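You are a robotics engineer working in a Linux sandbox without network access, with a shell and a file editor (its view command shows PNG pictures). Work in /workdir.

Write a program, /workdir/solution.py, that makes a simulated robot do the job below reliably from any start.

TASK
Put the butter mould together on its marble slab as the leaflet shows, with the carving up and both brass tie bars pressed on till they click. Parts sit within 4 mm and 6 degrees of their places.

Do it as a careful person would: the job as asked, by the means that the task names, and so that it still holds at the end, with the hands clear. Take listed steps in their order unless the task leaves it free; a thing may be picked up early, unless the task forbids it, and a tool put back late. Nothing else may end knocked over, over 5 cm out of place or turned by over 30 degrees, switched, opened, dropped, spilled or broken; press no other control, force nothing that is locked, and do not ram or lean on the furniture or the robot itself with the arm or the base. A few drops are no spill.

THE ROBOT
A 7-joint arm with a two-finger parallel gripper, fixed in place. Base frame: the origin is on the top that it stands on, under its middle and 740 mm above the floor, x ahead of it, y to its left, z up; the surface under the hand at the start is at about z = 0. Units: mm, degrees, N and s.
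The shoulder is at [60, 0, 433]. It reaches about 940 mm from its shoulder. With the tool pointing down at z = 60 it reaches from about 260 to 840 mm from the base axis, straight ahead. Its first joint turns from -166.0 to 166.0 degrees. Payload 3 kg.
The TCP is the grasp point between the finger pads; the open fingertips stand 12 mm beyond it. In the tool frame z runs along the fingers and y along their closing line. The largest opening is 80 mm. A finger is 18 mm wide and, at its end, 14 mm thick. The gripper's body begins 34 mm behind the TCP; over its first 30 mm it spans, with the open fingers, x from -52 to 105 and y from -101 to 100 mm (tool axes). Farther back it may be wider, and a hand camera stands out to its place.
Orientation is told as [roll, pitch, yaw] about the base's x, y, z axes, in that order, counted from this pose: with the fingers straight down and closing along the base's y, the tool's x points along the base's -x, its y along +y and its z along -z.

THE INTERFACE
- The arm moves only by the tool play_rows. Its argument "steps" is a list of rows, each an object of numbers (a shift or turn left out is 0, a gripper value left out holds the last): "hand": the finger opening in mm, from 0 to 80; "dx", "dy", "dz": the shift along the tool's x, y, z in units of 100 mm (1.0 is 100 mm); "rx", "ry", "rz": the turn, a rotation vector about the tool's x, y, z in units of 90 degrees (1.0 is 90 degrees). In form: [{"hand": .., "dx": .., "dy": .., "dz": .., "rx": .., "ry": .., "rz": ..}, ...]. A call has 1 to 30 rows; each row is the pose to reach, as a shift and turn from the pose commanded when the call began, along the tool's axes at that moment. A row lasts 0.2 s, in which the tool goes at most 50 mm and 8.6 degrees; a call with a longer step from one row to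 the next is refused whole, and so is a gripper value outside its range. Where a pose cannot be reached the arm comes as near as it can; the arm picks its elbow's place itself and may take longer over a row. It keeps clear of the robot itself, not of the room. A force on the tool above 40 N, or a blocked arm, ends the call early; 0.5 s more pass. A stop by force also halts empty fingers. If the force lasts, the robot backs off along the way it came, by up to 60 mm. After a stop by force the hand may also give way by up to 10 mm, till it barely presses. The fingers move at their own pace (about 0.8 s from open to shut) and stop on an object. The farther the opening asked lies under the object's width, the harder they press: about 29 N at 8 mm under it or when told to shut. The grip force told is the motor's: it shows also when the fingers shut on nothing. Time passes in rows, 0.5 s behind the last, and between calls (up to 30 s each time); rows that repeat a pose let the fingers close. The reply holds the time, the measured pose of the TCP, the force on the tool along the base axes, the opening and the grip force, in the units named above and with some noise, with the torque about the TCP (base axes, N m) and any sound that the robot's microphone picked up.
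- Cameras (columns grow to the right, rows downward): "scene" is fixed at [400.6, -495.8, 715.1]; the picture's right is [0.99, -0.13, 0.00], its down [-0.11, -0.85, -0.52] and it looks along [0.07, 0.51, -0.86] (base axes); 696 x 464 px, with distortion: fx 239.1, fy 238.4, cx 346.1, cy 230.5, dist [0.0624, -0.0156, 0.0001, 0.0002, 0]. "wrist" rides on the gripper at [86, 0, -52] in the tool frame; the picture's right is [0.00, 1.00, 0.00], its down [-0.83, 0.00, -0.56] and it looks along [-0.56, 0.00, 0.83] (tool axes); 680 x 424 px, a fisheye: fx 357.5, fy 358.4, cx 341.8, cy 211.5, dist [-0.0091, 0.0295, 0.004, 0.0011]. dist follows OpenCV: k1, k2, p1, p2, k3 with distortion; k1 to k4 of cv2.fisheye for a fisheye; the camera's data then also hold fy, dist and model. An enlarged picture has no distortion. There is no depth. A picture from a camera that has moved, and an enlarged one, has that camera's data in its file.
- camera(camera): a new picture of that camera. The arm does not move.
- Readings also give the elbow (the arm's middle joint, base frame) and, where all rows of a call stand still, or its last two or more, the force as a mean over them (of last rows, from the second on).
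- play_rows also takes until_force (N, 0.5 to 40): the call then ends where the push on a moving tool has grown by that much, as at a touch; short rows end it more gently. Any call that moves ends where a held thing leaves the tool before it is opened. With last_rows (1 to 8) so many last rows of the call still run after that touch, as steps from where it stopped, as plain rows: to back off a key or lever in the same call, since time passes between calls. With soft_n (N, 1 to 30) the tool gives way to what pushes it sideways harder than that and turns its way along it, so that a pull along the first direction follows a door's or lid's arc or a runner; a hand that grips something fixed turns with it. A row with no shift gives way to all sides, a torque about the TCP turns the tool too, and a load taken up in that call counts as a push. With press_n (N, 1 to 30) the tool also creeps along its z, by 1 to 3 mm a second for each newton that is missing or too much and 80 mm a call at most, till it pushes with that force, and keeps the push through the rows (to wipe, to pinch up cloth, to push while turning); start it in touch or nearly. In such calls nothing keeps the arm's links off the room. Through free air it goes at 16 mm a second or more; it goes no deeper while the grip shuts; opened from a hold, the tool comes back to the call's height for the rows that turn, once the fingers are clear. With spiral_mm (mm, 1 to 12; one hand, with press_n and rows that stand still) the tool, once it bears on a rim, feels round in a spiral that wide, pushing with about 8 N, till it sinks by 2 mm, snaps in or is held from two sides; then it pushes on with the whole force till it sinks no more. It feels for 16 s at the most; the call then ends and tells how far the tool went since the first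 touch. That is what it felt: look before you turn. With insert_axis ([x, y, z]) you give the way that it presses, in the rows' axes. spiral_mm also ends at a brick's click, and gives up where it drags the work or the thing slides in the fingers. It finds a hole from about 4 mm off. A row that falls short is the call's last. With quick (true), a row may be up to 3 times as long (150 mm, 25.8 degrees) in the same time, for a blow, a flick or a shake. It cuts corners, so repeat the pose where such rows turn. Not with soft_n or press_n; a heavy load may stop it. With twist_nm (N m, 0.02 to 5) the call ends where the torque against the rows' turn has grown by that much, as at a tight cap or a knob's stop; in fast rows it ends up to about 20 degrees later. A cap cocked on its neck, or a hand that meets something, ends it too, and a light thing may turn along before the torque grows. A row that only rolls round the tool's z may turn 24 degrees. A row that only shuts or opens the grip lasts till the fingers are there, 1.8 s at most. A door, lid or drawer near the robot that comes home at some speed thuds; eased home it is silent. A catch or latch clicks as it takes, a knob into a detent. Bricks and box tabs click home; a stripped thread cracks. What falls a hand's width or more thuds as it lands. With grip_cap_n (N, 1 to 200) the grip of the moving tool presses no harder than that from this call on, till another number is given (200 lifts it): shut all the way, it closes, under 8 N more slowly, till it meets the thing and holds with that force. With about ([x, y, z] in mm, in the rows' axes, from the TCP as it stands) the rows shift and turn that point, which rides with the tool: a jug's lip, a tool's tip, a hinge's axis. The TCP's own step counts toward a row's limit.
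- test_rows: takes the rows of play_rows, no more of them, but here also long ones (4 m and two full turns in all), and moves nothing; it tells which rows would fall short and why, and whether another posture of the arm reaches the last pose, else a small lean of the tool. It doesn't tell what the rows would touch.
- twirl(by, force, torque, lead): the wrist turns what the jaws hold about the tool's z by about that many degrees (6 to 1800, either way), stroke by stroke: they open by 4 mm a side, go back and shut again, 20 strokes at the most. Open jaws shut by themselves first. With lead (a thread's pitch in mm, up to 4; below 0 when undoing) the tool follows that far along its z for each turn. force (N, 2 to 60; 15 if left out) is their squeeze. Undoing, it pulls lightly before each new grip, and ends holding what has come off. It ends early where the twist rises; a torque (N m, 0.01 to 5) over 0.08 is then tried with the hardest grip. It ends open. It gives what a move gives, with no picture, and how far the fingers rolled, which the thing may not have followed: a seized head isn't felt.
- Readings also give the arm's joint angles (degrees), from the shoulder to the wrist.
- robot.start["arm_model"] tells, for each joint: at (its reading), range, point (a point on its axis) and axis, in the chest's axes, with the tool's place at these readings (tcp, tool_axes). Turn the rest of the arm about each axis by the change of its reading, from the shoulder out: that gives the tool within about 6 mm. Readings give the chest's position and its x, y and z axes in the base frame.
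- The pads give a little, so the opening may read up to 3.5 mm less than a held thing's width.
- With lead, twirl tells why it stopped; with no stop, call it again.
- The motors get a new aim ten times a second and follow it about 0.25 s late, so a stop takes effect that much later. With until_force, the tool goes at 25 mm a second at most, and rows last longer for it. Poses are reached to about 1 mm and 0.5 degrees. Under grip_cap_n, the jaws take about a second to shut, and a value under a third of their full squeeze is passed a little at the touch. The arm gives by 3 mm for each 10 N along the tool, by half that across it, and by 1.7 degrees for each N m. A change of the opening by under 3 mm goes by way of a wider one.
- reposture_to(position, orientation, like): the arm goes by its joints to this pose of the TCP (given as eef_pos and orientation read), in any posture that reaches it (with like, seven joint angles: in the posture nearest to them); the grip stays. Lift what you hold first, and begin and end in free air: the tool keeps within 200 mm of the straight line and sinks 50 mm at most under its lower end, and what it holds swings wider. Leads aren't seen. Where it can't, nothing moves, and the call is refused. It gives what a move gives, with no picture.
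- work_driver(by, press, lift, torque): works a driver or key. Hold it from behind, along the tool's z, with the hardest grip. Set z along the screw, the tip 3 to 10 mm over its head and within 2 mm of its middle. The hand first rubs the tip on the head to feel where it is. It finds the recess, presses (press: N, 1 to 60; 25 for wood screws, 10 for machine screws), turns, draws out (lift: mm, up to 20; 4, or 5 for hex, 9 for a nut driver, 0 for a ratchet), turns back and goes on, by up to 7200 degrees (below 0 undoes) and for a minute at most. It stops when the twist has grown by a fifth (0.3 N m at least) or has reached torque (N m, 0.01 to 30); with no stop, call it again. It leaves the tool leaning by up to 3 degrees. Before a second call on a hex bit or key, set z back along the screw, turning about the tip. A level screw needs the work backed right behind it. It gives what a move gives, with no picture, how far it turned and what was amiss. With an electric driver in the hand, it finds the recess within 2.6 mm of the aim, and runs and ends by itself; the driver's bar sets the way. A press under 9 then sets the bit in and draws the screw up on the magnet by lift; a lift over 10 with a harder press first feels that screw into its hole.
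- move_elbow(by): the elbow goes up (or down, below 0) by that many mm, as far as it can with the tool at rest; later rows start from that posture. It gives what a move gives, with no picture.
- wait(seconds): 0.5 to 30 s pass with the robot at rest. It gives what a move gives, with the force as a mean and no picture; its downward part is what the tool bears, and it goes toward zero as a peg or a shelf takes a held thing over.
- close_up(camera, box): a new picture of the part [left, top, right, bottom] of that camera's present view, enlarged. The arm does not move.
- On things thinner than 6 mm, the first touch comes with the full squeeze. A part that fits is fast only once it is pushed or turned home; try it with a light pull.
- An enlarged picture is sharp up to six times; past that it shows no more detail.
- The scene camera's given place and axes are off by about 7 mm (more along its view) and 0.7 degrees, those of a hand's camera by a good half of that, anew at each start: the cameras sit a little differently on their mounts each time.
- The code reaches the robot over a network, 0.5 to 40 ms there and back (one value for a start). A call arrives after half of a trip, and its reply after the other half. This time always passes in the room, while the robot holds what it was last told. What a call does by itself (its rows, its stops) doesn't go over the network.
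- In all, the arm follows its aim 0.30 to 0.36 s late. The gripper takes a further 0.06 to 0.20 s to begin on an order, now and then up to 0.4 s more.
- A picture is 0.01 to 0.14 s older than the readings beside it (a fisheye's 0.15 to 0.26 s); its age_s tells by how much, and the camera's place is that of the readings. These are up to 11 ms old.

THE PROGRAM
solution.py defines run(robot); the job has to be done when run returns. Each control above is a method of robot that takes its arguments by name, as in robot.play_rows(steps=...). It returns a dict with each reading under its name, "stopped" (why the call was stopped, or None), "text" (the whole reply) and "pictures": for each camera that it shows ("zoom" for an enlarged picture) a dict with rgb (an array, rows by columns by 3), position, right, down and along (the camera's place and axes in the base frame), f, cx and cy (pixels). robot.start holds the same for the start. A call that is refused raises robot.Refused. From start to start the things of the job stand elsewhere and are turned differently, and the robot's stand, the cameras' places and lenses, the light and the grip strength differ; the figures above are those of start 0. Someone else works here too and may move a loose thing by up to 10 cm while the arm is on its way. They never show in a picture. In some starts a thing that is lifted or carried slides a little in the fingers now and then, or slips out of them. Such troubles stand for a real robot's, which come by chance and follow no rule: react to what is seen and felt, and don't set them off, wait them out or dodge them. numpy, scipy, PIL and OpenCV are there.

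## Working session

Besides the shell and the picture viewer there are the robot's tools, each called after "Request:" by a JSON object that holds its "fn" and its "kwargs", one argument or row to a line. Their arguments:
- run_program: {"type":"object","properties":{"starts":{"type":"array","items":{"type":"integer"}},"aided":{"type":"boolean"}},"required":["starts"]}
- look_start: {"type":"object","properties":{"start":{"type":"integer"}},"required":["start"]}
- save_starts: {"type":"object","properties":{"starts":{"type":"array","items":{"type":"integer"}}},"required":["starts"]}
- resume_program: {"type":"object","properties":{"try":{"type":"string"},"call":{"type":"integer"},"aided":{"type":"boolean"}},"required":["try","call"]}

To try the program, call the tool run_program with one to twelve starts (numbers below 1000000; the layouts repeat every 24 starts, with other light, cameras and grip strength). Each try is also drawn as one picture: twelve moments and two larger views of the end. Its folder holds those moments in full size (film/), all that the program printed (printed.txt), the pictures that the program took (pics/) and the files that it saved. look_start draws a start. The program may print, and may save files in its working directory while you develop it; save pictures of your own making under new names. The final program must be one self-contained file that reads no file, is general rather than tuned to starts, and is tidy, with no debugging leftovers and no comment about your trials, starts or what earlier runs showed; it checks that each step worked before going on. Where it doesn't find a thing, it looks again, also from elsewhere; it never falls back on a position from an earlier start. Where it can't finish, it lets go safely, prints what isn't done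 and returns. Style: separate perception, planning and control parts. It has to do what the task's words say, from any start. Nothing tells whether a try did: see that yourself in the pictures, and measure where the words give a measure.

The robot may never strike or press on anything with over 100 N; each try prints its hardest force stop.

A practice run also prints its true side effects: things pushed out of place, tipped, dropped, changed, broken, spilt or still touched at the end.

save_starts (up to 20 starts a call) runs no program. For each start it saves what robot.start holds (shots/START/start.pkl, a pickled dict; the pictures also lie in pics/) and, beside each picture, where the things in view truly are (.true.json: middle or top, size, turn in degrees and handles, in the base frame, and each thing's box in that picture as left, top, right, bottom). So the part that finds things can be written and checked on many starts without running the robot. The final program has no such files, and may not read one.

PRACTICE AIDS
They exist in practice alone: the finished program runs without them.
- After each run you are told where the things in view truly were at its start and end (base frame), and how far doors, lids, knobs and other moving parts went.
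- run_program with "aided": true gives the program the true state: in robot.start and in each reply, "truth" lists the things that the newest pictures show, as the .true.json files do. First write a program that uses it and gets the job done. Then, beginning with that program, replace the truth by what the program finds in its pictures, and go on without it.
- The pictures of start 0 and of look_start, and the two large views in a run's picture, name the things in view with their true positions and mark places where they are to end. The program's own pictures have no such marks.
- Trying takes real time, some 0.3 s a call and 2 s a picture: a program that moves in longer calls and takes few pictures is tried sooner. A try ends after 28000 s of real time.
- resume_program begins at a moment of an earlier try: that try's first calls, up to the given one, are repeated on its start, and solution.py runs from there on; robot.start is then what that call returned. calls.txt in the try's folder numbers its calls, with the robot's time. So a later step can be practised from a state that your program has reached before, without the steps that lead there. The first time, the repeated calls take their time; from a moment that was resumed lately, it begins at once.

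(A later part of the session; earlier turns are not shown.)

View /workdir/v/col.png

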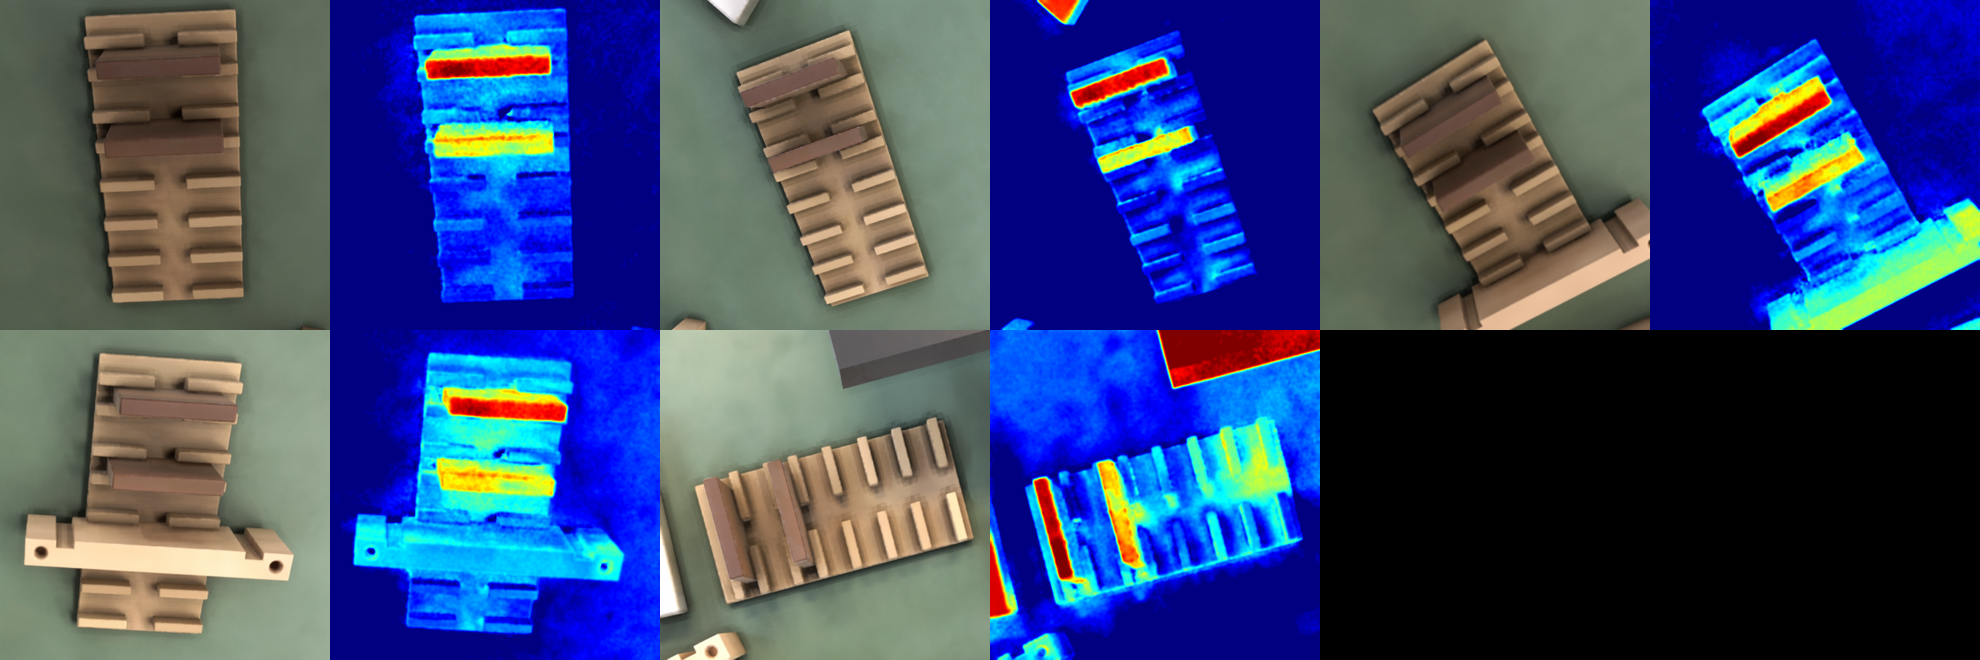

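View /workdir/v/leafgeo.png

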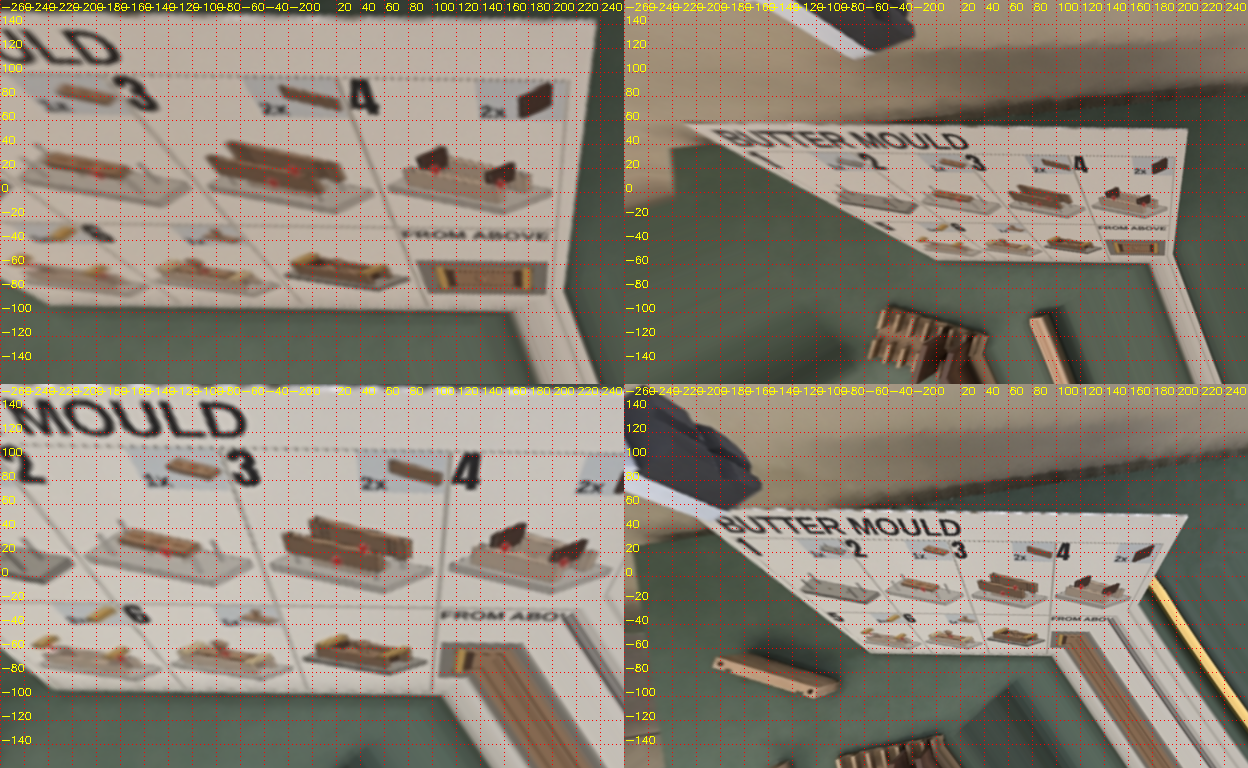

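```bash
cd /workdir && ls -la && ls src runs && cat src/a_geometry.py src/b_models.py
```

```text
total 88
drwxr-xr-x  8 agent agent 4096 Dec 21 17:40 .
drwxr-xr-x 22 root  root  4096 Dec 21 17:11 ..
-rw-r--r--  1 agent agent 2616 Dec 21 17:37 cal.pkl
-rw-r--r--  1 agent agent 1561 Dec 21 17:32 colstat.py
-rw-r--r--  1 agent agent 2068 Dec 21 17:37 dev.py
-rw-r--r--  1 agent agent 1060 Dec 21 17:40 dev_col.py
-rw-r--r--  1 agent agent 1294 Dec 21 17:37 dev_dims.py
-rw-r--r--  1 agent agent 2639 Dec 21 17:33 dev_fit0.py
-rw-r--r--  1 agent agent 1312 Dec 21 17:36 dev_fit1.py
-rw-r--r--  1 agent agent 1707 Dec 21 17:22 kin0.py
-rw-r--r--  1 agent agent 3202 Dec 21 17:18 lib0.py
-rw-r--r--  1 agent agent  355 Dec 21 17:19 mont.py
drwxr-xr-x  2 agent agent 4096 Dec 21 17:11 pics
drwxr-xr-x 27 agent agent 4096 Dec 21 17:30 runs
drwxr-xr-x 30 agent agent 4096 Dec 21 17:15 shots
-rw-r--r--  1 agent agent  513 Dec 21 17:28 showsurvey.py
-rw-r--r--  1 agent agent 7173 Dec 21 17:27 solution.py
drwxr-xr-x  2 agent agent 4096 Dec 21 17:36 src
drwxr-xr-x  3 agent agent 4096 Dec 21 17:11 start0
-rw-r--r--  1 agent agent  736 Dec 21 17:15 summ.py
drwxr-xr-x  2 agent agent 4096 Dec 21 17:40 v
runs:
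002_start1
004_start1
005_start1
006_start1
007_start1
008_start0
008_start1
008_start10
008_start11
008_start2
008_start3
008_start4
008_start5
008_start6
008_start7
008_start8
008_start9
009_start6
010_start1
010_start11
010_start14
010_start19
010_start2
010_start21
010_start3

src:
a_geometry.py
b_models.py
c_vision.py
"""Assembles the butter mould on its marble slab, in the order of the leaflet.

The file has five parts: geometry and part models, perception, planning, control, and the job itself.
Lengths are in mm, angles in degrees, forces in N.  A pose is a 4x4 matrix in the base frame.
"""
import itertools
from dataclasses import dataclass, field

import cv2
import numpy as np
from scipy import ndimage
from scipy.spatial.transform import Rotation

# ======================================================================================
# Geometry
# ======================================================================================

TOOL_DOWN = np.diag([-1.0, 1.0, -1.0, 1.0])
UP = np.array([0.0, 0.0, 1.0])


def shift(x=0.0, y=0.0, z=0.0):
    pose = np.eye(4)
    pose[:3, 3] = x, y, z
    return pose


def turn(x=0.0, y=0.0, z=0.0):
    """The pose turned by a rotation vector."""
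    pose = np.eye(4)
    pose[:3, :3] = cv2.Rodrigues(np.radians([x, y, z]))[0]
    return pose


def flat_pose(x, y, z, yaw):
    return shift(x, y, z) @ turn(z=yaw)


def nudge(twist):
    """The pose for three shifts and a rotation vector."""
    return shift(*twist[:3]) @ turn(*twist[3:])


def inverse(pose):
    back = np.eye(4)
    back[:3, :3] = pose[:3, :3].T
    back[:3, 3] = -pose[:3, :3].T @ pose[:3, 3]
    return back


def transform(pose, points):
    return np.asarray(points, float) @ pose[:3, :3].T + pose[:3, 3]


def rotation_vector(pose):
    return Rotation.from_matrix(pose[:3, :3]).as_rotvec(degrees=True)


def yaw_of(pose):
    return np.degrees(np.arctan2(pose[1, 0], pose[0, 0]))


def wrap(angle, period=360.0):
    return (angle + period / 2) % period - period / 2


def gap(first, second):
    """Distance and angle between two poses."""
    step = inverse(first) @ second
    return np.linalg.norm(step[:3, 3]), np.linalg.norm(rotation_vector(step))


def blend(first, second, share):
    step = inverse(first) @ second
    return first @ shift(*(share * step[:3, 3])) @ turn(*(share * rotation_vector(step)))


def unit(vectors):
    vectors = np.asarray(vectors, float)
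    return vectors / np.maximum(np.linalg.norm(vectors, axis=-1, keepdims=True), 1e-9)


@dataclass
class Box:
    """A block with its middle at the origin of `pose`."""
    pose: np.ndarray
    half: np.ndarray

    @staticmethod
    def spanning(xs, ys, zs):
        low, high = np.array([sorted(xs), sorted(ys), sorted(zs)], float).T
        return Box(shift(*(low + high) / 2), (high - low) / 2)

    def moved(self, pose):
        return Box(pose @ self.pose, self.half)

    def corners(self):
        return transform(self.pose, np.array(list(itertools.product((-1, 1), repeat=3))) * self.half)

    def distance(self, points):
        """Signed distance of the points from the surface."""
        beyond = np.abs(transform(inverse(self.pose), points)) - self.half
        return np.linalg.norm(np.maximum(beyond, 0), axis=-1) + np.minimum(beyond.max(axis=-1), 0)

    def hides(self, eye, points, margin):
        """Which of the points lie behind the block, grown by `margin`, as seen from `eye`."""
        back = inverse(self.pose)
        origin = transform(back, eye)
        ray = transform(back, points) - origin
        ray[np.abs(ray) < 1e-9] = 1e-9
        first, second = (-self.half - margin - origin) / ray, (self.half + margin - origin) / ray
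        enter, leave = np.minimum(first, second).max(axis=-1), np.maximum(first, second).min(axis=-1)
        return (enter < leave) & (enter < 1) & (leave > 0)

    def surface(self, spacing):
        """Points all over the surface."""
        lines = [np.linspace(-h, h, int(np.ceil(2 * h / spacing)) + 1) for h in self.half]
        grid = np.stack(np.meshgrid(*lines), axis=-1).reshape(-1, 3)
        return transform(self.pose, grid[(np.abs(grid) > self.half - 1e-6).any(axis=1)])


# ======================================================================================
# Part models.  A part's frame has its origin in the middle of its underside, x along its length.
# ======================================================================================

SLAB_TOP = 22.0
BOARD_HEIGHT = 52.0
STAND_FLOOR = 6.0
POST_X, POST_Y, POST_TOP = 75.0, 39.0, 85.0
GROOVE_X = 60.0
EDGE_SPACING = 3.0


@dataclass
class Shape:
    """A part's size, colour, solid blocks, and the edges that pictures are matched against."""
    name: str
    size: tuple
    material: str
    blocks: list
    rounding: float = 0.3
    edges: list = field(default_factory=list)

    def add_edge(self, start, end, face, other_face):
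        """A straight edge between two faces, given by their outward normals."""
        start, end = np.array(start, float), np.array(end, float)
        count = max(2, int(np.linalg.norm(end - start) / EDGE_SPACING))
        for share in (np.arange(count) + 0.5) / count:
            self.edges.append([start + share * (end - start), unit(end - start), face, other_face])

    def add_prism(self, outline, low, high):
        """The edges of an upright prism over a counter-clockwise outline."""
        corners = np.array([(x, y, 0.0) for x, y in outline])
        normals = np.cross(unit(np.roll(corners, -1, axis=0) - corners), UP)
        for i, corner in enumerate(corners):
            following = corners[(i + 1) % len(corners)]
            inset = unit(following - corner) * 1.0
            self.add_edge(corner + inset + high * UP, following - inset + high * UP, UP, normals[i])
            self.add_edge(corner + inset + low * UP, following - inset + low * UP, -UP, normals[i])
            if np.cross(normals[i - 1], normals[i])[2] > 0:
                self.add_edge(corner + (low + 1) * UP, corner + (high - 1) * UP, normals[i - 1], normals[i])
        return self


def block_shape(name, length, width, height, material, rounding=0.3, outline=None):
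    x, y = length / 2, width / 2
    shape = Shape(name, (length, width, height), material, [Box.spanning((-x, x), (-y, y), (0, height))], rounding)
    return shape.add_prism(outline or [(-x, -y), (x, -y), (x, y), (-x, y)], 0, height)


def slab_shape():
    shape = block_shape("marble slab", 220, 140, SLAB_TOP, "marble", 1.0)
    for x, y in itertools.product((-POST_X, POST_X), (-POST_Y, POST_Y)):
        shape.blocks.append(Box.spanning((x - 3, x + 3), (y - 3, y + 3), (SLAB_TOP, POST_TOP)))
    return shape


def side_board_shape():
    """The grooves are in the +y face."""
    inner, outer = GROOVE_X - 6, GROOVE_X + 6
    half = [(85, -9), (85, 9), (outer, 9), (outer, 4), (inner, 4), (inner, 9)]
    return block_shape("side board", 170, 18, BOARD_HEIGHT, "wood", outline=half + [(-x, y) for x, y in half[::-1]])


def press_shape():
    shape = block_shape("butter press", 107, 57, 10, "wood", 0.8)
    shape.blocks += [Box.spanning((-10, 10), (-10, 10), (10, 50)), Box.spanning((-16, 16), (-16, 16), (50, 74))]
    return shape


SLAB = slab_shape()
PLATE = block_shape("carved plate", 108, 58, 16, "wood")
SIDE = side_board_shape()
END = block_shape("end board", 68, 10, BOARD_HEIGHT, "dark wood")
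BAR = block_shape("tie bar", 96, 16, 16, "brass")
PRESS = press_shape()
```

```bash
cd /workdir && cat src/c_vision.py && cat dev.py && cat solution.py
```

```text
# ======================================================================================
# Perception: pictures, colours and edge matching
# ======================================================================================


class Lens:
    """What is learnt about one camera during the job: its mounting error and its colour cast."""

    def __init__(self):
        self.mount = np.zeros(6)
        self.table_tint = np.array([-0.13, -0.16])


class View:
    """One picture with its camera."""

    def __init__(self, picture, lens, covers=()):
        self.lens = lens
        self.covers = list(covers)
        self.rgb = cv2.GaussianBlur(np.asarray(picture["rgb"], np.float32), (0, 0), 0.7)
        self.height, self.width = self.rgb.shape[:2]
        self.focal = np.array([picture["f"], picture.get("fy", picture["f"])], float)
        self.centre = np.array([picture["cx"], picture["cy"]], float)
        self.fisheye = np.array(picture["dist"], float) if picture.get("model") == "fisheye" else None
        left, _, right = np.linalg.svd(np.column_stack([picture["right"], picture["down"], picture["along"]]))
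        self.given = shift(*picture["position"])
        self.given[:3, :3] = left @ right

    def pose(self, mount=None):
        return self.given @ nudge(self.lens.mount if mount is None else mount)

    def eye(self):
        return self.pose()[:3, 3]

    def project(self, points, mount=None):
        local = transform(inverse(self.pose(mount)), points)
        depth = np.maximum(local[..., 2:], 1e-3)
        if self.fisheye is None:
            return self.centre + self.focal * local[..., :2] / depth
        radius = np.maximum(np.linalg.norm(local[..., :2], axis=-1, keepdims=True), 1e-6)
        angle = np.arctan2(radius, depth)
        bent = angle * (1 + sum(k * angle ** (2 * i + 2) for i, k in enumerate(self.fisheye)))
        return self.centre + self.focal * local[..., :2] * bent / radius

    def contains(self, pixels, border=2.0):
        return ((pixels >= border) & (pixels <= np.array([self.width, self.height]) - 1 - border)).all(axis=-1)

    def sees(self, points, blocks=(), margin=1.0):
        seen = self.contains(self.project(points))
        eye = self.eye()
        for block in itertools.chain(self.covers, blocks):
            seen &= ~block.hides(eye, points, margin)
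        return seen

    def colours(self, pixels):
        """The colours at a two-dimensional array of pixel places."""
        return cv2.remap(self.rgb, pixels.astype(np.float32), None, cv2.INTER_LINEAR, borderMode=cv2.BORDER_REPLICATE)


def ramp(value, low, high):
    return np.clip((value - low) / (high - low), 0, 1)


def tint(colours):
    """Redness and blueness, as log ratios to green."""
    logs = np.log(colours + 4)
    return np.stack([logs[..., 0] - logs[..., 1], logs[..., 2] - logs[..., 1]], axis=-1)


def likeness(material, colours, lens):
    """How much (0 to 1) the hues look like a material, judged against the green of the table."""
    red, blue = np.moveaxis(tint(colours) - lens.table_tint, -1, 0)
    if material == "table":
        return ramp(red, 0.11, 0.06) * ramp(blue, -0.2, -0.12)
    if material == "marble":
        return ramp(red, 0.04, 0.1) * ramp(red, 0.28, 0.22) * ramp(blue, 0.0, 0.06)
    if material == "paper":
        return ramp(red, 0.07, 0.11) * ramp(red, 0.28, 0.22) * ramp(blue, -0.08, -0.02)
    if material == "brass":
        return ramp(red, 0.0, 0.1) * ramp(blue, -0.16, -0.26)
    return ramp(red, 0.18, 0.26) * ramp(blue, -0.3, -0.2)


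class EdgeProbe:
    """How strongly a picture changes along a line across each visible edge point of a part."""

    STEP = 0.5

    def __init__(self, view, shape, pose, reach, blocks=()):
        self.view = view
        points, along, face, other = np.moveaxis(np.array(shape.edges, float), 1, 0)
        eye = transform(inverse(pose), view.eye())
        sight = unit(eye - points)
        facing = np.stack([(face * sight).sum(axis=1), (other * sight).sum(axis=1)])
        outline = facing.min(axis=0) <= 0
        across = unit(np.cross(along, sight))
        across *= np.sign((across * (face + other)).sum(axis=1, keepdims=True) + 1e-9)
        points = points + shape.rounding * (np.where(outline[:, None], across, unit(face + other)) - face - other)

        grazing = ((facing > 0) & (facing < 0.06)).any(axis=0)
        keep = (facing.max(axis=0) > 0) & ~grazing & (np.abs((along * sight).sum(axis=1)) < 0.95)
        keep &= view.sees(transform(pose, points), blocks)
        for block in shape.blocks[1:]:
            keep &= ~block.hides(eye, points, 1.0)
        self.points, self.outline = points[keep], outline[keep]
        self.count = len(self.points)
        if not self.count:
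            return

        self.pixels = view.project(transform(pose, self.points))
        tangent = unit(view.project(transform(pose, self.points + along[keep])) - self.pixels)
        outward = view.project(transform(pose, self.points + across[keep])) - self.pixels
        self.normals = tangent[:, ::-1] * (-1, 1)
        self.scale = (self.normals * outward).sum(axis=1)
        self.normals *= np.sign(self.scale)[:, None]
        self.scale = np.abs(self.scale)
        self._measure(shape.material, tangent, reach)

    def _measure(self, material, tangent, reach):
        """Edge strength (0 to 1) over the offsets, in pixels; the part's colour must lie just inside."""
        self.half = int(np.ceil((reach * self.scale.max() + 4) / self.STEP))
        self.offsets = np.arange(-self.half, self.half + 1) * self.STEP
        line = self.pixels[:, None] + self.offsets[:, None] * self.normals[:, None]
        colours = np.mean([self.view.colours(line + k * (self.scale[:, None] * tangent)[:, None])
                           for k in np.linspace(-1, 1, 5)], axis=0)
        change = ndimage.gaussian_filter1d(colours, 1.5, axis=1, order=1) / self.STEP
        grey = change.mean(axis=2, keepdims=True)
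        self.change = np.linalg.norm(grey + 2.5 * (change - grey), axis=2) / np.sqrt(3)
        contrast = self.change / (20 + np.median(colours.mean(axis=2), axis=1, keepdims=True))
        inside = np.roll(likeness(material, colours, self.view.lens), 5, axis=1)
        self.strength = contrast ** 2 / (contrast ** 2 + 0.02 ** 2) * (0.25 + 0.75 * inside)
        self.strength *= self.view.contains(line)
        self.peaks = (self.change >= np.roll(self.change, 1, axis=1)) & (self.change > np.roll(self.change, -1, axis=1))
        self.peaks[:, :2] = self.peaks[:, -2:] = False

    def displacement(self, pose, mount=None):
        """How far, in pixels, each edge point lies along its line when the part has this pose."""
        return ((self.view.project(transform(pose, self.points), mount) - self.pixels) * self.normals).sum(axis=1)

    def votes(self, displacements, slack):
        """Mean edge strength near the given displacements (one row of them for each trial pose)."""
        width = int(2 * slack * np.median(self.scale) / self.STEP) | 1
        ridge = ndimage.maximum_filter1d(self.strength * self.peaks, width, axis=1)
        ridge = ndimage.uniform_filter1d(ridge, width, axis=1)
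        index = np.clip(np.rint(displacements / self.STEP).astype(int) + self.half, 0, 2 * self.half)
        return ridge[np.arange(self.count), index]

    def match(self, displacement, tolerance):
        """The offset and the strength of the best edge near each displacement."""
        spread = np.maximum(tolerance * self.scale, 1.0)[:, None]
        merit = self.peaks * self.strength * np.sqrt(self.change)
        merit = merit * np.exp(-0.5 * ((self.offsets - displacement[:, None]) / spread) ** 2)
        rows, best = np.arange(self.count), np.clip(merit.argmax(axis=1), 1, 2 * self.half - 1)
        before, here, after = (self.change[rows, best + k] for k in (-1, 0, 1))
        fraction = np.clip(0.5 * (before - after) / np.minimum(before - 2 * here + after, -1e-6), -1, 1)
        found = self.offsets[best] + fraction * self.STEP
        near = np.clip(1 - ((found - displacement) / (2 * spread[:, 0])) ** 2, 0, 1) ** 2
        return found, self.strength[rows, best] * self.peaks[rows, best] * near


def slopes(function, size):
    """The value of a function at zero and its derivatives there."""
    value = function(np.zeros(size))
    return value, np.stack([(function(0.01 * step) - value) / 0.01 for step in np.eye(size)], axis=-1)


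@dataclass
class Fit:
    pose: np.ndarray
    support: float = 0.0        # share of the visible edge points that found an edge in the pictures
    count: int = 0              # visible edge points
    doubt: float = np.inf       # how far the part's corners could be off, given the edges that were found


def make_probes(views, shape, pose, reach, blocks):
    probes = (EdgeProbe(view, shape, pose, reach, blocks) for view in views)
    return [probe for probe in probes if probe.count]


def search_pose(shape, pose, views, ranges, blocks=()):
    """The pose, within `ranges` (three shifts and three turns of the part), whose edges get the most votes."""
    ranges = np.array(ranges, float)
    lever = np.r_[1, 1, 1, np.full(3, np.radians(shape.size[0] / 2))]
    travel = ranges * lever
    probes = make_probes(views, shape, pose, np.linalg.norm(travel[:3]) + travel[3:].max(), blocks)
    if not probes:
        return pose
    step = max(0.8, (np.prod(2 * travel[travel > 0]) / 6000) ** (1 / np.count_nonzero(travel)))
    axes = [np.linspace(-r, r, 2 * int(np.ceil(t / step)) + 1) for r, t in zip(ranges, travel)]
    trials = np.stack(np.meshgrid(*axes), axis=-1).reshape(-1, 6).astype(np.float32)
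    votes = 0
    for probe in probes:
        _, slope = slopes(lambda twist: probe.displacement(pose @ nudge(twist)), 6)
        votes = votes + probe.votes(trials @ slope.T.astype(np.float32), 0.6 * step).sum(axis=1)
    votes = votes * (1 - 0.03 * np.linalg.norm(trials / np.maximum(ranges, 1e-6), axis=1))
    return pose @ nudge(trials[votes.argmax()].astype(float))


def refine_pose(shape, pose, views, freedom, blocks=()):
    """Pulls the model's edges onto the pictures' edges; `freedom` is the expected error of each coordinate."""
    probes = make_probes(views, shape, pose, 4.0, blocks)
    if not probes:
        return Fit(pose)
    stiffness = np.diag(1 / np.maximum(np.array(freedom, float), 1e-3) ** 2)
    total = np.zeros(6)
    for tolerance in (1.5, 1.0, 0.7, 0.5, 0.4, 0.4):
        normal, pull, weights = stiffness.copy(), -stiffness @ total, []
        for probe in probes:
            value, slope = slopes(lambda twist: probe.displacement(pose @ nudge(twist)), 6)
            found, weight = probe.match(value, tolerance)
            weights.append(weight)
            weight = weight * np.where(probe.outline, 1.0, 0.5) / (1.0 + (0.7 * probe.scale) ** 2)
            normal += slope.T @ (slope * weight[:, None])
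            pull += slope.T @ (weight * (found - value))
        twist = np.linalg.solve(normal, pull)
        pose, total = pose @ nudge(twist), total + twist
    lever = np.r_[1, 1, 1, np.full(3, np.radians(shape.size[0] / 2))]
    doubt = np.sqrt(np.diag(np.linalg.inv(normal))) * lever
    weights = np.concatenate(weights)
    return Fit(pose, float(weights.mean()), len(weights), float(doubt.max()))


def fit_lying(shape, pose, views, reach, blocks=()):
    """Locates a part that rests level at a known height."""
    swing = min(20.0, 0.7 * np.degrees(reach / (shape.size[0] / 2)))
    pose = search_pose(shape, pose, views, (reach, reach, 0, 0, 0, swing), blocks)
    return refine_pose(shape, pose, views, (10, 10, 0, 0, 0, 10), blocks)


def calibrate_mount(lens, slab_pose, views, blocks=()):
    """Finds the camera's mounting error, and the slab's pose, from views of the slab from several sides."""
    stiffness = np.diag(1 / np.array([20, 20, 10, 4, 4, 8, 0.5, 0.5, 0.5]) ** 2)
    planar = [0, 1, 5]

    def displacement(probe, step):
        twist = np.zeros(6)
        twist[planar] = step[:3]
        return probe.displacement(slab_pose @ nudge(twist), lens.mount + step[3:])

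    for tolerance in (2.0, 1.0, 0.6, 0.5, 0.5):
        normal, pull = stiffness.copy(), -stiffness @ np.r_[0, 0, 0, lens.mount]
        weights = []
        for view in views:
            guess = slab_pose
            if tolerance > 0.9:
                guess = search_pose(SLAB, guess, [view], (7 * tolerance, 7 * tolerance, 0, 0, 0, 2), blocks)
                guess = refine_pose(SLAB, guess, [view], (5, 5, 8, 0, 0, 2), blocks).pose
            for probe in make_probes([view], SLAB, guess, 4.0, blocks):
                found, weight = probe.match(np.zeros(probe.count), min(tolerance, 1.0))
                weights.append(weight)
                weight = weight * np.where(probe.outline, 1.0, 0.3) / (1.0 + (0.7 * probe.scale) ** 2)
                value, slope = slopes(lambda step: displacement(probe, step), 9)
                normal += slope.T @ (slope * weight[:, None])
                pull += slope.T @ (weight * (found - value))
        step = np.linalg.solve(normal, pull)
        slab_pose = slab_pose @ flat_pose(step[0], step[1], 0, step[2])
        lens.mount = lens.mount + step[3:]
    weights = np.concatenate(weights)
    return Fit(slab_pose, float(weights.mean()), len(weights), 0.0)

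import glob,pickle,sys,time,os
for _f in sorted(glob.glob('/workdir/src/*.py')): exec(compile(open(_f).read(),_f,'exec'))
from PIL import Image
np.set_printoptions(precision=2,suppress=True,linewidth=170)
SH={'marble slab':SLAB,'carved plate':PLATE,'grooved side board':SIDE,'dark end board':END,'brass tie bar':BAR,'butter press':PRESS}
def true_pose(t):
    return flat_pose(*t['centre'][:2],t['foot_top_z'][0],t['yaw']+(90 if t['name'] in('dark end board','brass tie bar') else 0))
def draw(view,shape,pose,img=None,blocks=(),tol=0.5):
    img=view.rgb.astype(np.uint8).copy() if img is None else img
    p=EdgeProbe(view,shape,pose,3,blocks)
    if p.count:
        f,w=p.match(np.zeros(p.count),tol)
        for q,ww in zip(p.pixels,w): cv2.circle(img,tuple((q*16).round().astype(int)),20,(int(255*(1-ww)),0 if ww<.5 else 255,255 if ww>=.5 else 0),-1,cv2.LINE_AA,4)
    return img
def montage(ims,path,cols,size=None):
    ims=[Image.fromarray(i) for i in ims]
    if size:
        for i in ims: i.thumbnail((size,size))
    w=max(i.size[0] for i in ims); h=max(i.size[1] for i in ims)
    W=Image.new('RGB',(w*cols,h*((len(ims)+cols-1)//cols)))
    for k,i in enumerate(ims): W.paste(i,((k%cols)*w,(k//cols)*h))
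    W.save(path)
def table_tint(views):
    T=np.concatenate([tint(v.rgb[::4,::4]).reshape(-1,2) for v in views]); T=T[(T[:,0]<-0.04)&(T[:,1]<0.02)]
    return np.median(T,0)
def ortho(view,pose,xr,yr,z,ppm=10,grid=5):
    xs=np.arange(xr[0],xr[1],1/ppm); ys=np.arange(yr[1],yr[0],-1/ppm)
    X,Y=np.meshgrid(xs,ys); P=transform(pose,np.dstack([X,Y,np.full_like(X,z)]))
    im=view.colours(view.project(P)).clip(0,255).astype(np.uint8)
    if grid:
        for x in range(int(np.ceil(xr[0]/grid))*grid,int(xr[1]),grid):
            u=int(round((x-xr[0])*ppm)); im[::4,u]=(255,0,0); cv2.putText(im,str(x),(u+1,10),0,0.35,(255,255,0))
        for y in range(int(np.ceil(yr[0]/grid))*grid+grid,int(yr[1]),grid):
            u=int(round((yr[1]-y)*ppm)); im[min(u,len(im)-1),::4]=(255,0,0); cv2.putText(im,str(y),(1,u-1),0,0.35,(255,255,0))
    return im
import numpy as np, pickle, cv2, time
from scipy.spatial.transform import Rotation as Rot
from PIL import Image
R0=np.diag([-1.,1.,-1.])
def rot_from_rpy(o): return Rot.from_euler('xyz',o,degrees=True).as_matrix()@R0
def rpy_from_rot(R): return Rot.from_matrix(R@R0).as_euler('xyz',degrees=True)
def Rz(a): return Rot.from_euler('z',a,degrees=True).as_matrix()
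def Ry(a): return Rot.from_euler('y',a,degrees=True).as_matrix()
def Rx(a): return Rot.from_euler('x',a,degrees=True).as_matrix()
def down(yaw,pitch=0,roll=0): return Rz(yaw)@Ry(pitch)@Rx(roll)@R0
class Arm:
    def __init__(s,robot):
        s.r=robot; s.take(robot.start); s.p=s.pm.copy(); s.R=s.Rm.copy(); s.n=0
    def take(s,d):
        s.last=d
        if 'eef_pos' in d:
            s.pm=np.array(d['eef_pos'],float); s.Rm=rot_from_rpy(d['orientation'])
        return d
    def rows(s,poses,hand=None,**kw):
        st=[]
        for p,R in poses:
            d=s.R.T@(p-s.p)/100; r=Rot.from_matrix(s.R.T@R).as_rotvec(degrees=True)/90
            row=dict(dx=d[0],dy=d[1],dz=d[2],rx=r[0],ry=r[1],rz=r[2])
            row={k:float(v) for k,v in row.items()}
            if hand is not None: row['hand']=float(hand)
            st.append(row)
        d=s.take(s.r.play_rows(steps=st,**kw))
        if d['stopped'] or kw: s.p,s.R=s.pm.copy(),s.Rm.copy()
        else: s.p,s.R=poses[-1]
        return d
    def move(s,p,R=None,hand=None,step=40,ang=8,hold=1,**kw):
        p=np.array(p,float); R=s.R if R is None else R
        rv=Rot.from_matrix(s.R.T@R).as_rotvec(degrees=True)
        n=int(max(1,np.ceil(np.linalg.norm(p-s.p)/step),np.ceil(np.linalg.norm(rv)/ang)))
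        poses=[(s.p+(p-s.p)*k/n,s.R@Rot.from_rotvec(rv*k/n,degrees=True).as_matrix()) for k in range(1,n+1)]+[(p,R)]*hold
        for i in range(0,len(poses),30):
            d=s.rows(poses[i:i+30],hand,**kw)
            if d['stopped']: print('STOP',d['stopped']); break
        return d
    def pic(s,name,cam='wrist',box=None):
        d=s.r.camera(camera=cam) if box is None else s.r.close_up(camera=cam,box=box)
        p=d['pictures']['zoom' if box else cam]
        Image.fromarray(p['rgb']).save(name+'.png'); pickle.dump((p,d.get('truth'),s.pm,s.Rm),open(name+'.pkl','wb'))
        return p
def cam_pose(target,dist,R):
    along=R@np.array([-0.5613,0,0.8277]); c=np.array(target,float)-along*dist
    return c-R@np.array([86,0,-52.])
def proj(p,X):
    X=np.atleast_2d(X)-p['position']
    x,y,z=X@p['right'],X@p['down'],X@p['along']
    if p.get('model')=='fisheye':
        r=np.hypot(x,y); th=np.arctan2(r,z); k=p['dist']
        td=th*(1+k[0]*th**2+k[1]*th**4+k[2]*th**6+k[3]*th**8); s=td/np.maximum(r,1e-9)
        return np.c_[p['cx']+p['f']*x*s,p['cy']+p['fy']*y*s]
    a,b=x/z,y/z
    if 'dist' in p:
        k=p['dist']; r2=a*a+b*b; g=1+k[0]*r2+k[1]*r2**2+k[4]*r2**3
        a,b=a*g+2*k[2]*a*b+k[3]*(r2+2*a*a),b*g+k[2]*(r2+2*b*b)+2*k[3]*a*b
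    return np.c_[p['cx']+p['f']*a,p['cy']+p.get('fy',p['f'])*b]
def zoom_at(a,name,X,half,w=None):
    if w is None: w=a.pic(name+'_w')
    u,v=proj(w,X)[0]; h=half*357/np.linalg.norm(X-w['position'])
    b=[int(max(0,u-h)),int(max(0,v-h)),int(min(680,u+h)),int(min(424,v+h))]
    return a.pic(name,box=b)
class Kin:
    def __init__(s,start):
        m=start['arm_model']; c=np.array(start['chest position']); A=np.array(start['chest axes']).T
        s.q0=np.array(m['at']); s.lim=np.array(m['range'])
        s.pt=np.array(m['point'])@A.T+c; s.ax=np.array(m['axis'])@A.T; s.ax/=np.linalg.norm(s.ax,axis=1)[:,None]
        s.tcp=A@np.array(m['tcp'])+c; s.Rt=A@np.array(m['tool_axes']).T
    def fk(s,q):
        R=np.eye(3); t=np.zeros(3); P=[];Ax=[]
        for i in range(7):
            P.append(R@s.pt[i]+t); Ax.append(R@s.ax[i])
            Ri=cv2.Rodrigues(s.ax[i]*np.radians(q[i]-s.q0[i]))[0]
            t=R@(s.pt[i]-Ri@s.pt[i])+t; R=R@Ri
        return R@s.tcp+t,R@s.Rt,np.array(P),np.array(Ax)
    def ik(s,p,R,q=None,it=60):
        az=np.degrees(np.arctan2(p[1],p[0]-60))
        yaw=np.degrees(np.arctan2(-R[0,1],R[1,1]))
        best=None
        for w in ((-360,0,360) if q is None else (0,)):
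            if q is None:
                q7=az-yaw+w
                if not s.lim[6,0]-30<q7<s.lim[6,1]+30: continue
                qq=np.array([az,20,0,120,0,40,q7],float)
            else: qq=np.array(q,float)
            for k in range(it):
                pp,RR,P,Ax=s.fk(qq)
                e=np.r_[(p-pp)/300,cv2.Rodrigues(R@RR.T)[0].ravel()]
                J=np.r_[np.cross(Ax,pp-P).T/300,Ax.T]
                Ji=J.T@np.linalg.inv(J@J.T+1e-4*np.eye(6))
                n=np.zeros(7); n[2]=-0.5*np.radians(qq[2])
                dq=Ji@e+(np.eye(7)-Ji@J)@n
                dq*=min(1,0.3/np.abs(dq).max())
                qq=np.clip(qq+np.degrees(dq),s.lim[:,0]+1,s.lim[:,1]-1)
            err=np.linalg.norm(e)*300
            if best is None or err<best[1]: best=(qq,err)
        return best
def corners(t):
    c=np.array(t['centre']); h=np.array(t['size'])/2+8
    return np.array([c+Rz(t['yaw'])@(h*[i,j,k]) for i in(-1,1) for j in(-1,1) for k in(-1,1)])
def run(robot):
    a=Arm(robot); K=Kin(robot.start)
    a.move(np.r_[a.p[:2],400])
    views=[]; zooms=[]; seen={}
    azs=[-75,-25,25,75]
    if a.p[1]>0: azs=azs[::-1]
    def go(P,R):
        q,e=K.ik(P,R)
        a.take(robot.reposture_to(position=[float(v) for v in P],orientation=[float(v) for v in rpy_from_rot(R)],like=[float(v) for v in q]))
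        a.take(robot.wait(seconds=0.5))
    def zoom(w,t):
        uv=proj(w,corners(t)); lo=uv.min(0); hi=uv.max(0)
        if lo[0]<0 or lo[1]<0 or hi[0]>680 or hi[1]>424: return False
        d=robot.close_up(camera='wrist',box=[int(lo[0]),int(lo[1]),int(hi[0]),int(hi[1])])
        zooms.append(dict(pic=d['pictures']['zoom'],p=a.pm,R=a.Rm,thing=t,box=[int(lo[0]),int(lo[1]),int(hi[0]),int(hi[1])],w={k:v for k,v in w.items() if k!='rgb'})); return True
    plan=[(az,32,380) for az in azs]+[(az,8,470) for az in azs[::-1]]
    things={}
    for az,pitch,r in plan:
        R=down(az,pitch); c=np.array([60+r*np.cos(np.radians(az)),r*np.sin(np.radians(az)),500])
        go(c-R@np.array([86,0,-52.]),R)
        d=robot.camera(camera='wrist'); w=d['pictures']['wrist']
        views.append(dict(pic=w,p=a.pm,R=a.Rm,truth=d['truth']))
        for t in d['truth']:
            key=(t['name'],round(t['centre'][0]/20),round(t['centre'][1]/20)); things[key]=t
            u,v=proj(w,t['centre'])[0]
            if key not in seen and 'leaflet' not in t['name'] and 'end' not in t['name'] and 'slab' not in t['name'] and abs(u-340)<200 and 30<v<280:
                if zoom(w,t): seen[key]=1
    slab=[t for t in things.values() if t['name']=='marble slab'][0]
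    X=np.array(slab['centre']); az=np.degrees(np.arctan2(X[1],X[0]-60))
    for dyaw,pitch,dist in ((-100,10,430),(-50,30,380),(0,30,480),(0,10,280),(60,10,400),(110,20,430)):
        R=down(az+dyaw,pitch); P=cam_pose(X,dist,R)+R[:,0]*-20
        P[2]=max(P[2],300)
        try: go(P,R)
        except robot.Refused as e: print('refused',e); continue
        w=robot.camera(camera='wrist')['pictures']['wrist']
        zoom(w,slab)
    pickle.dump((views,zooms),open('survey.pkl','wb'))
```

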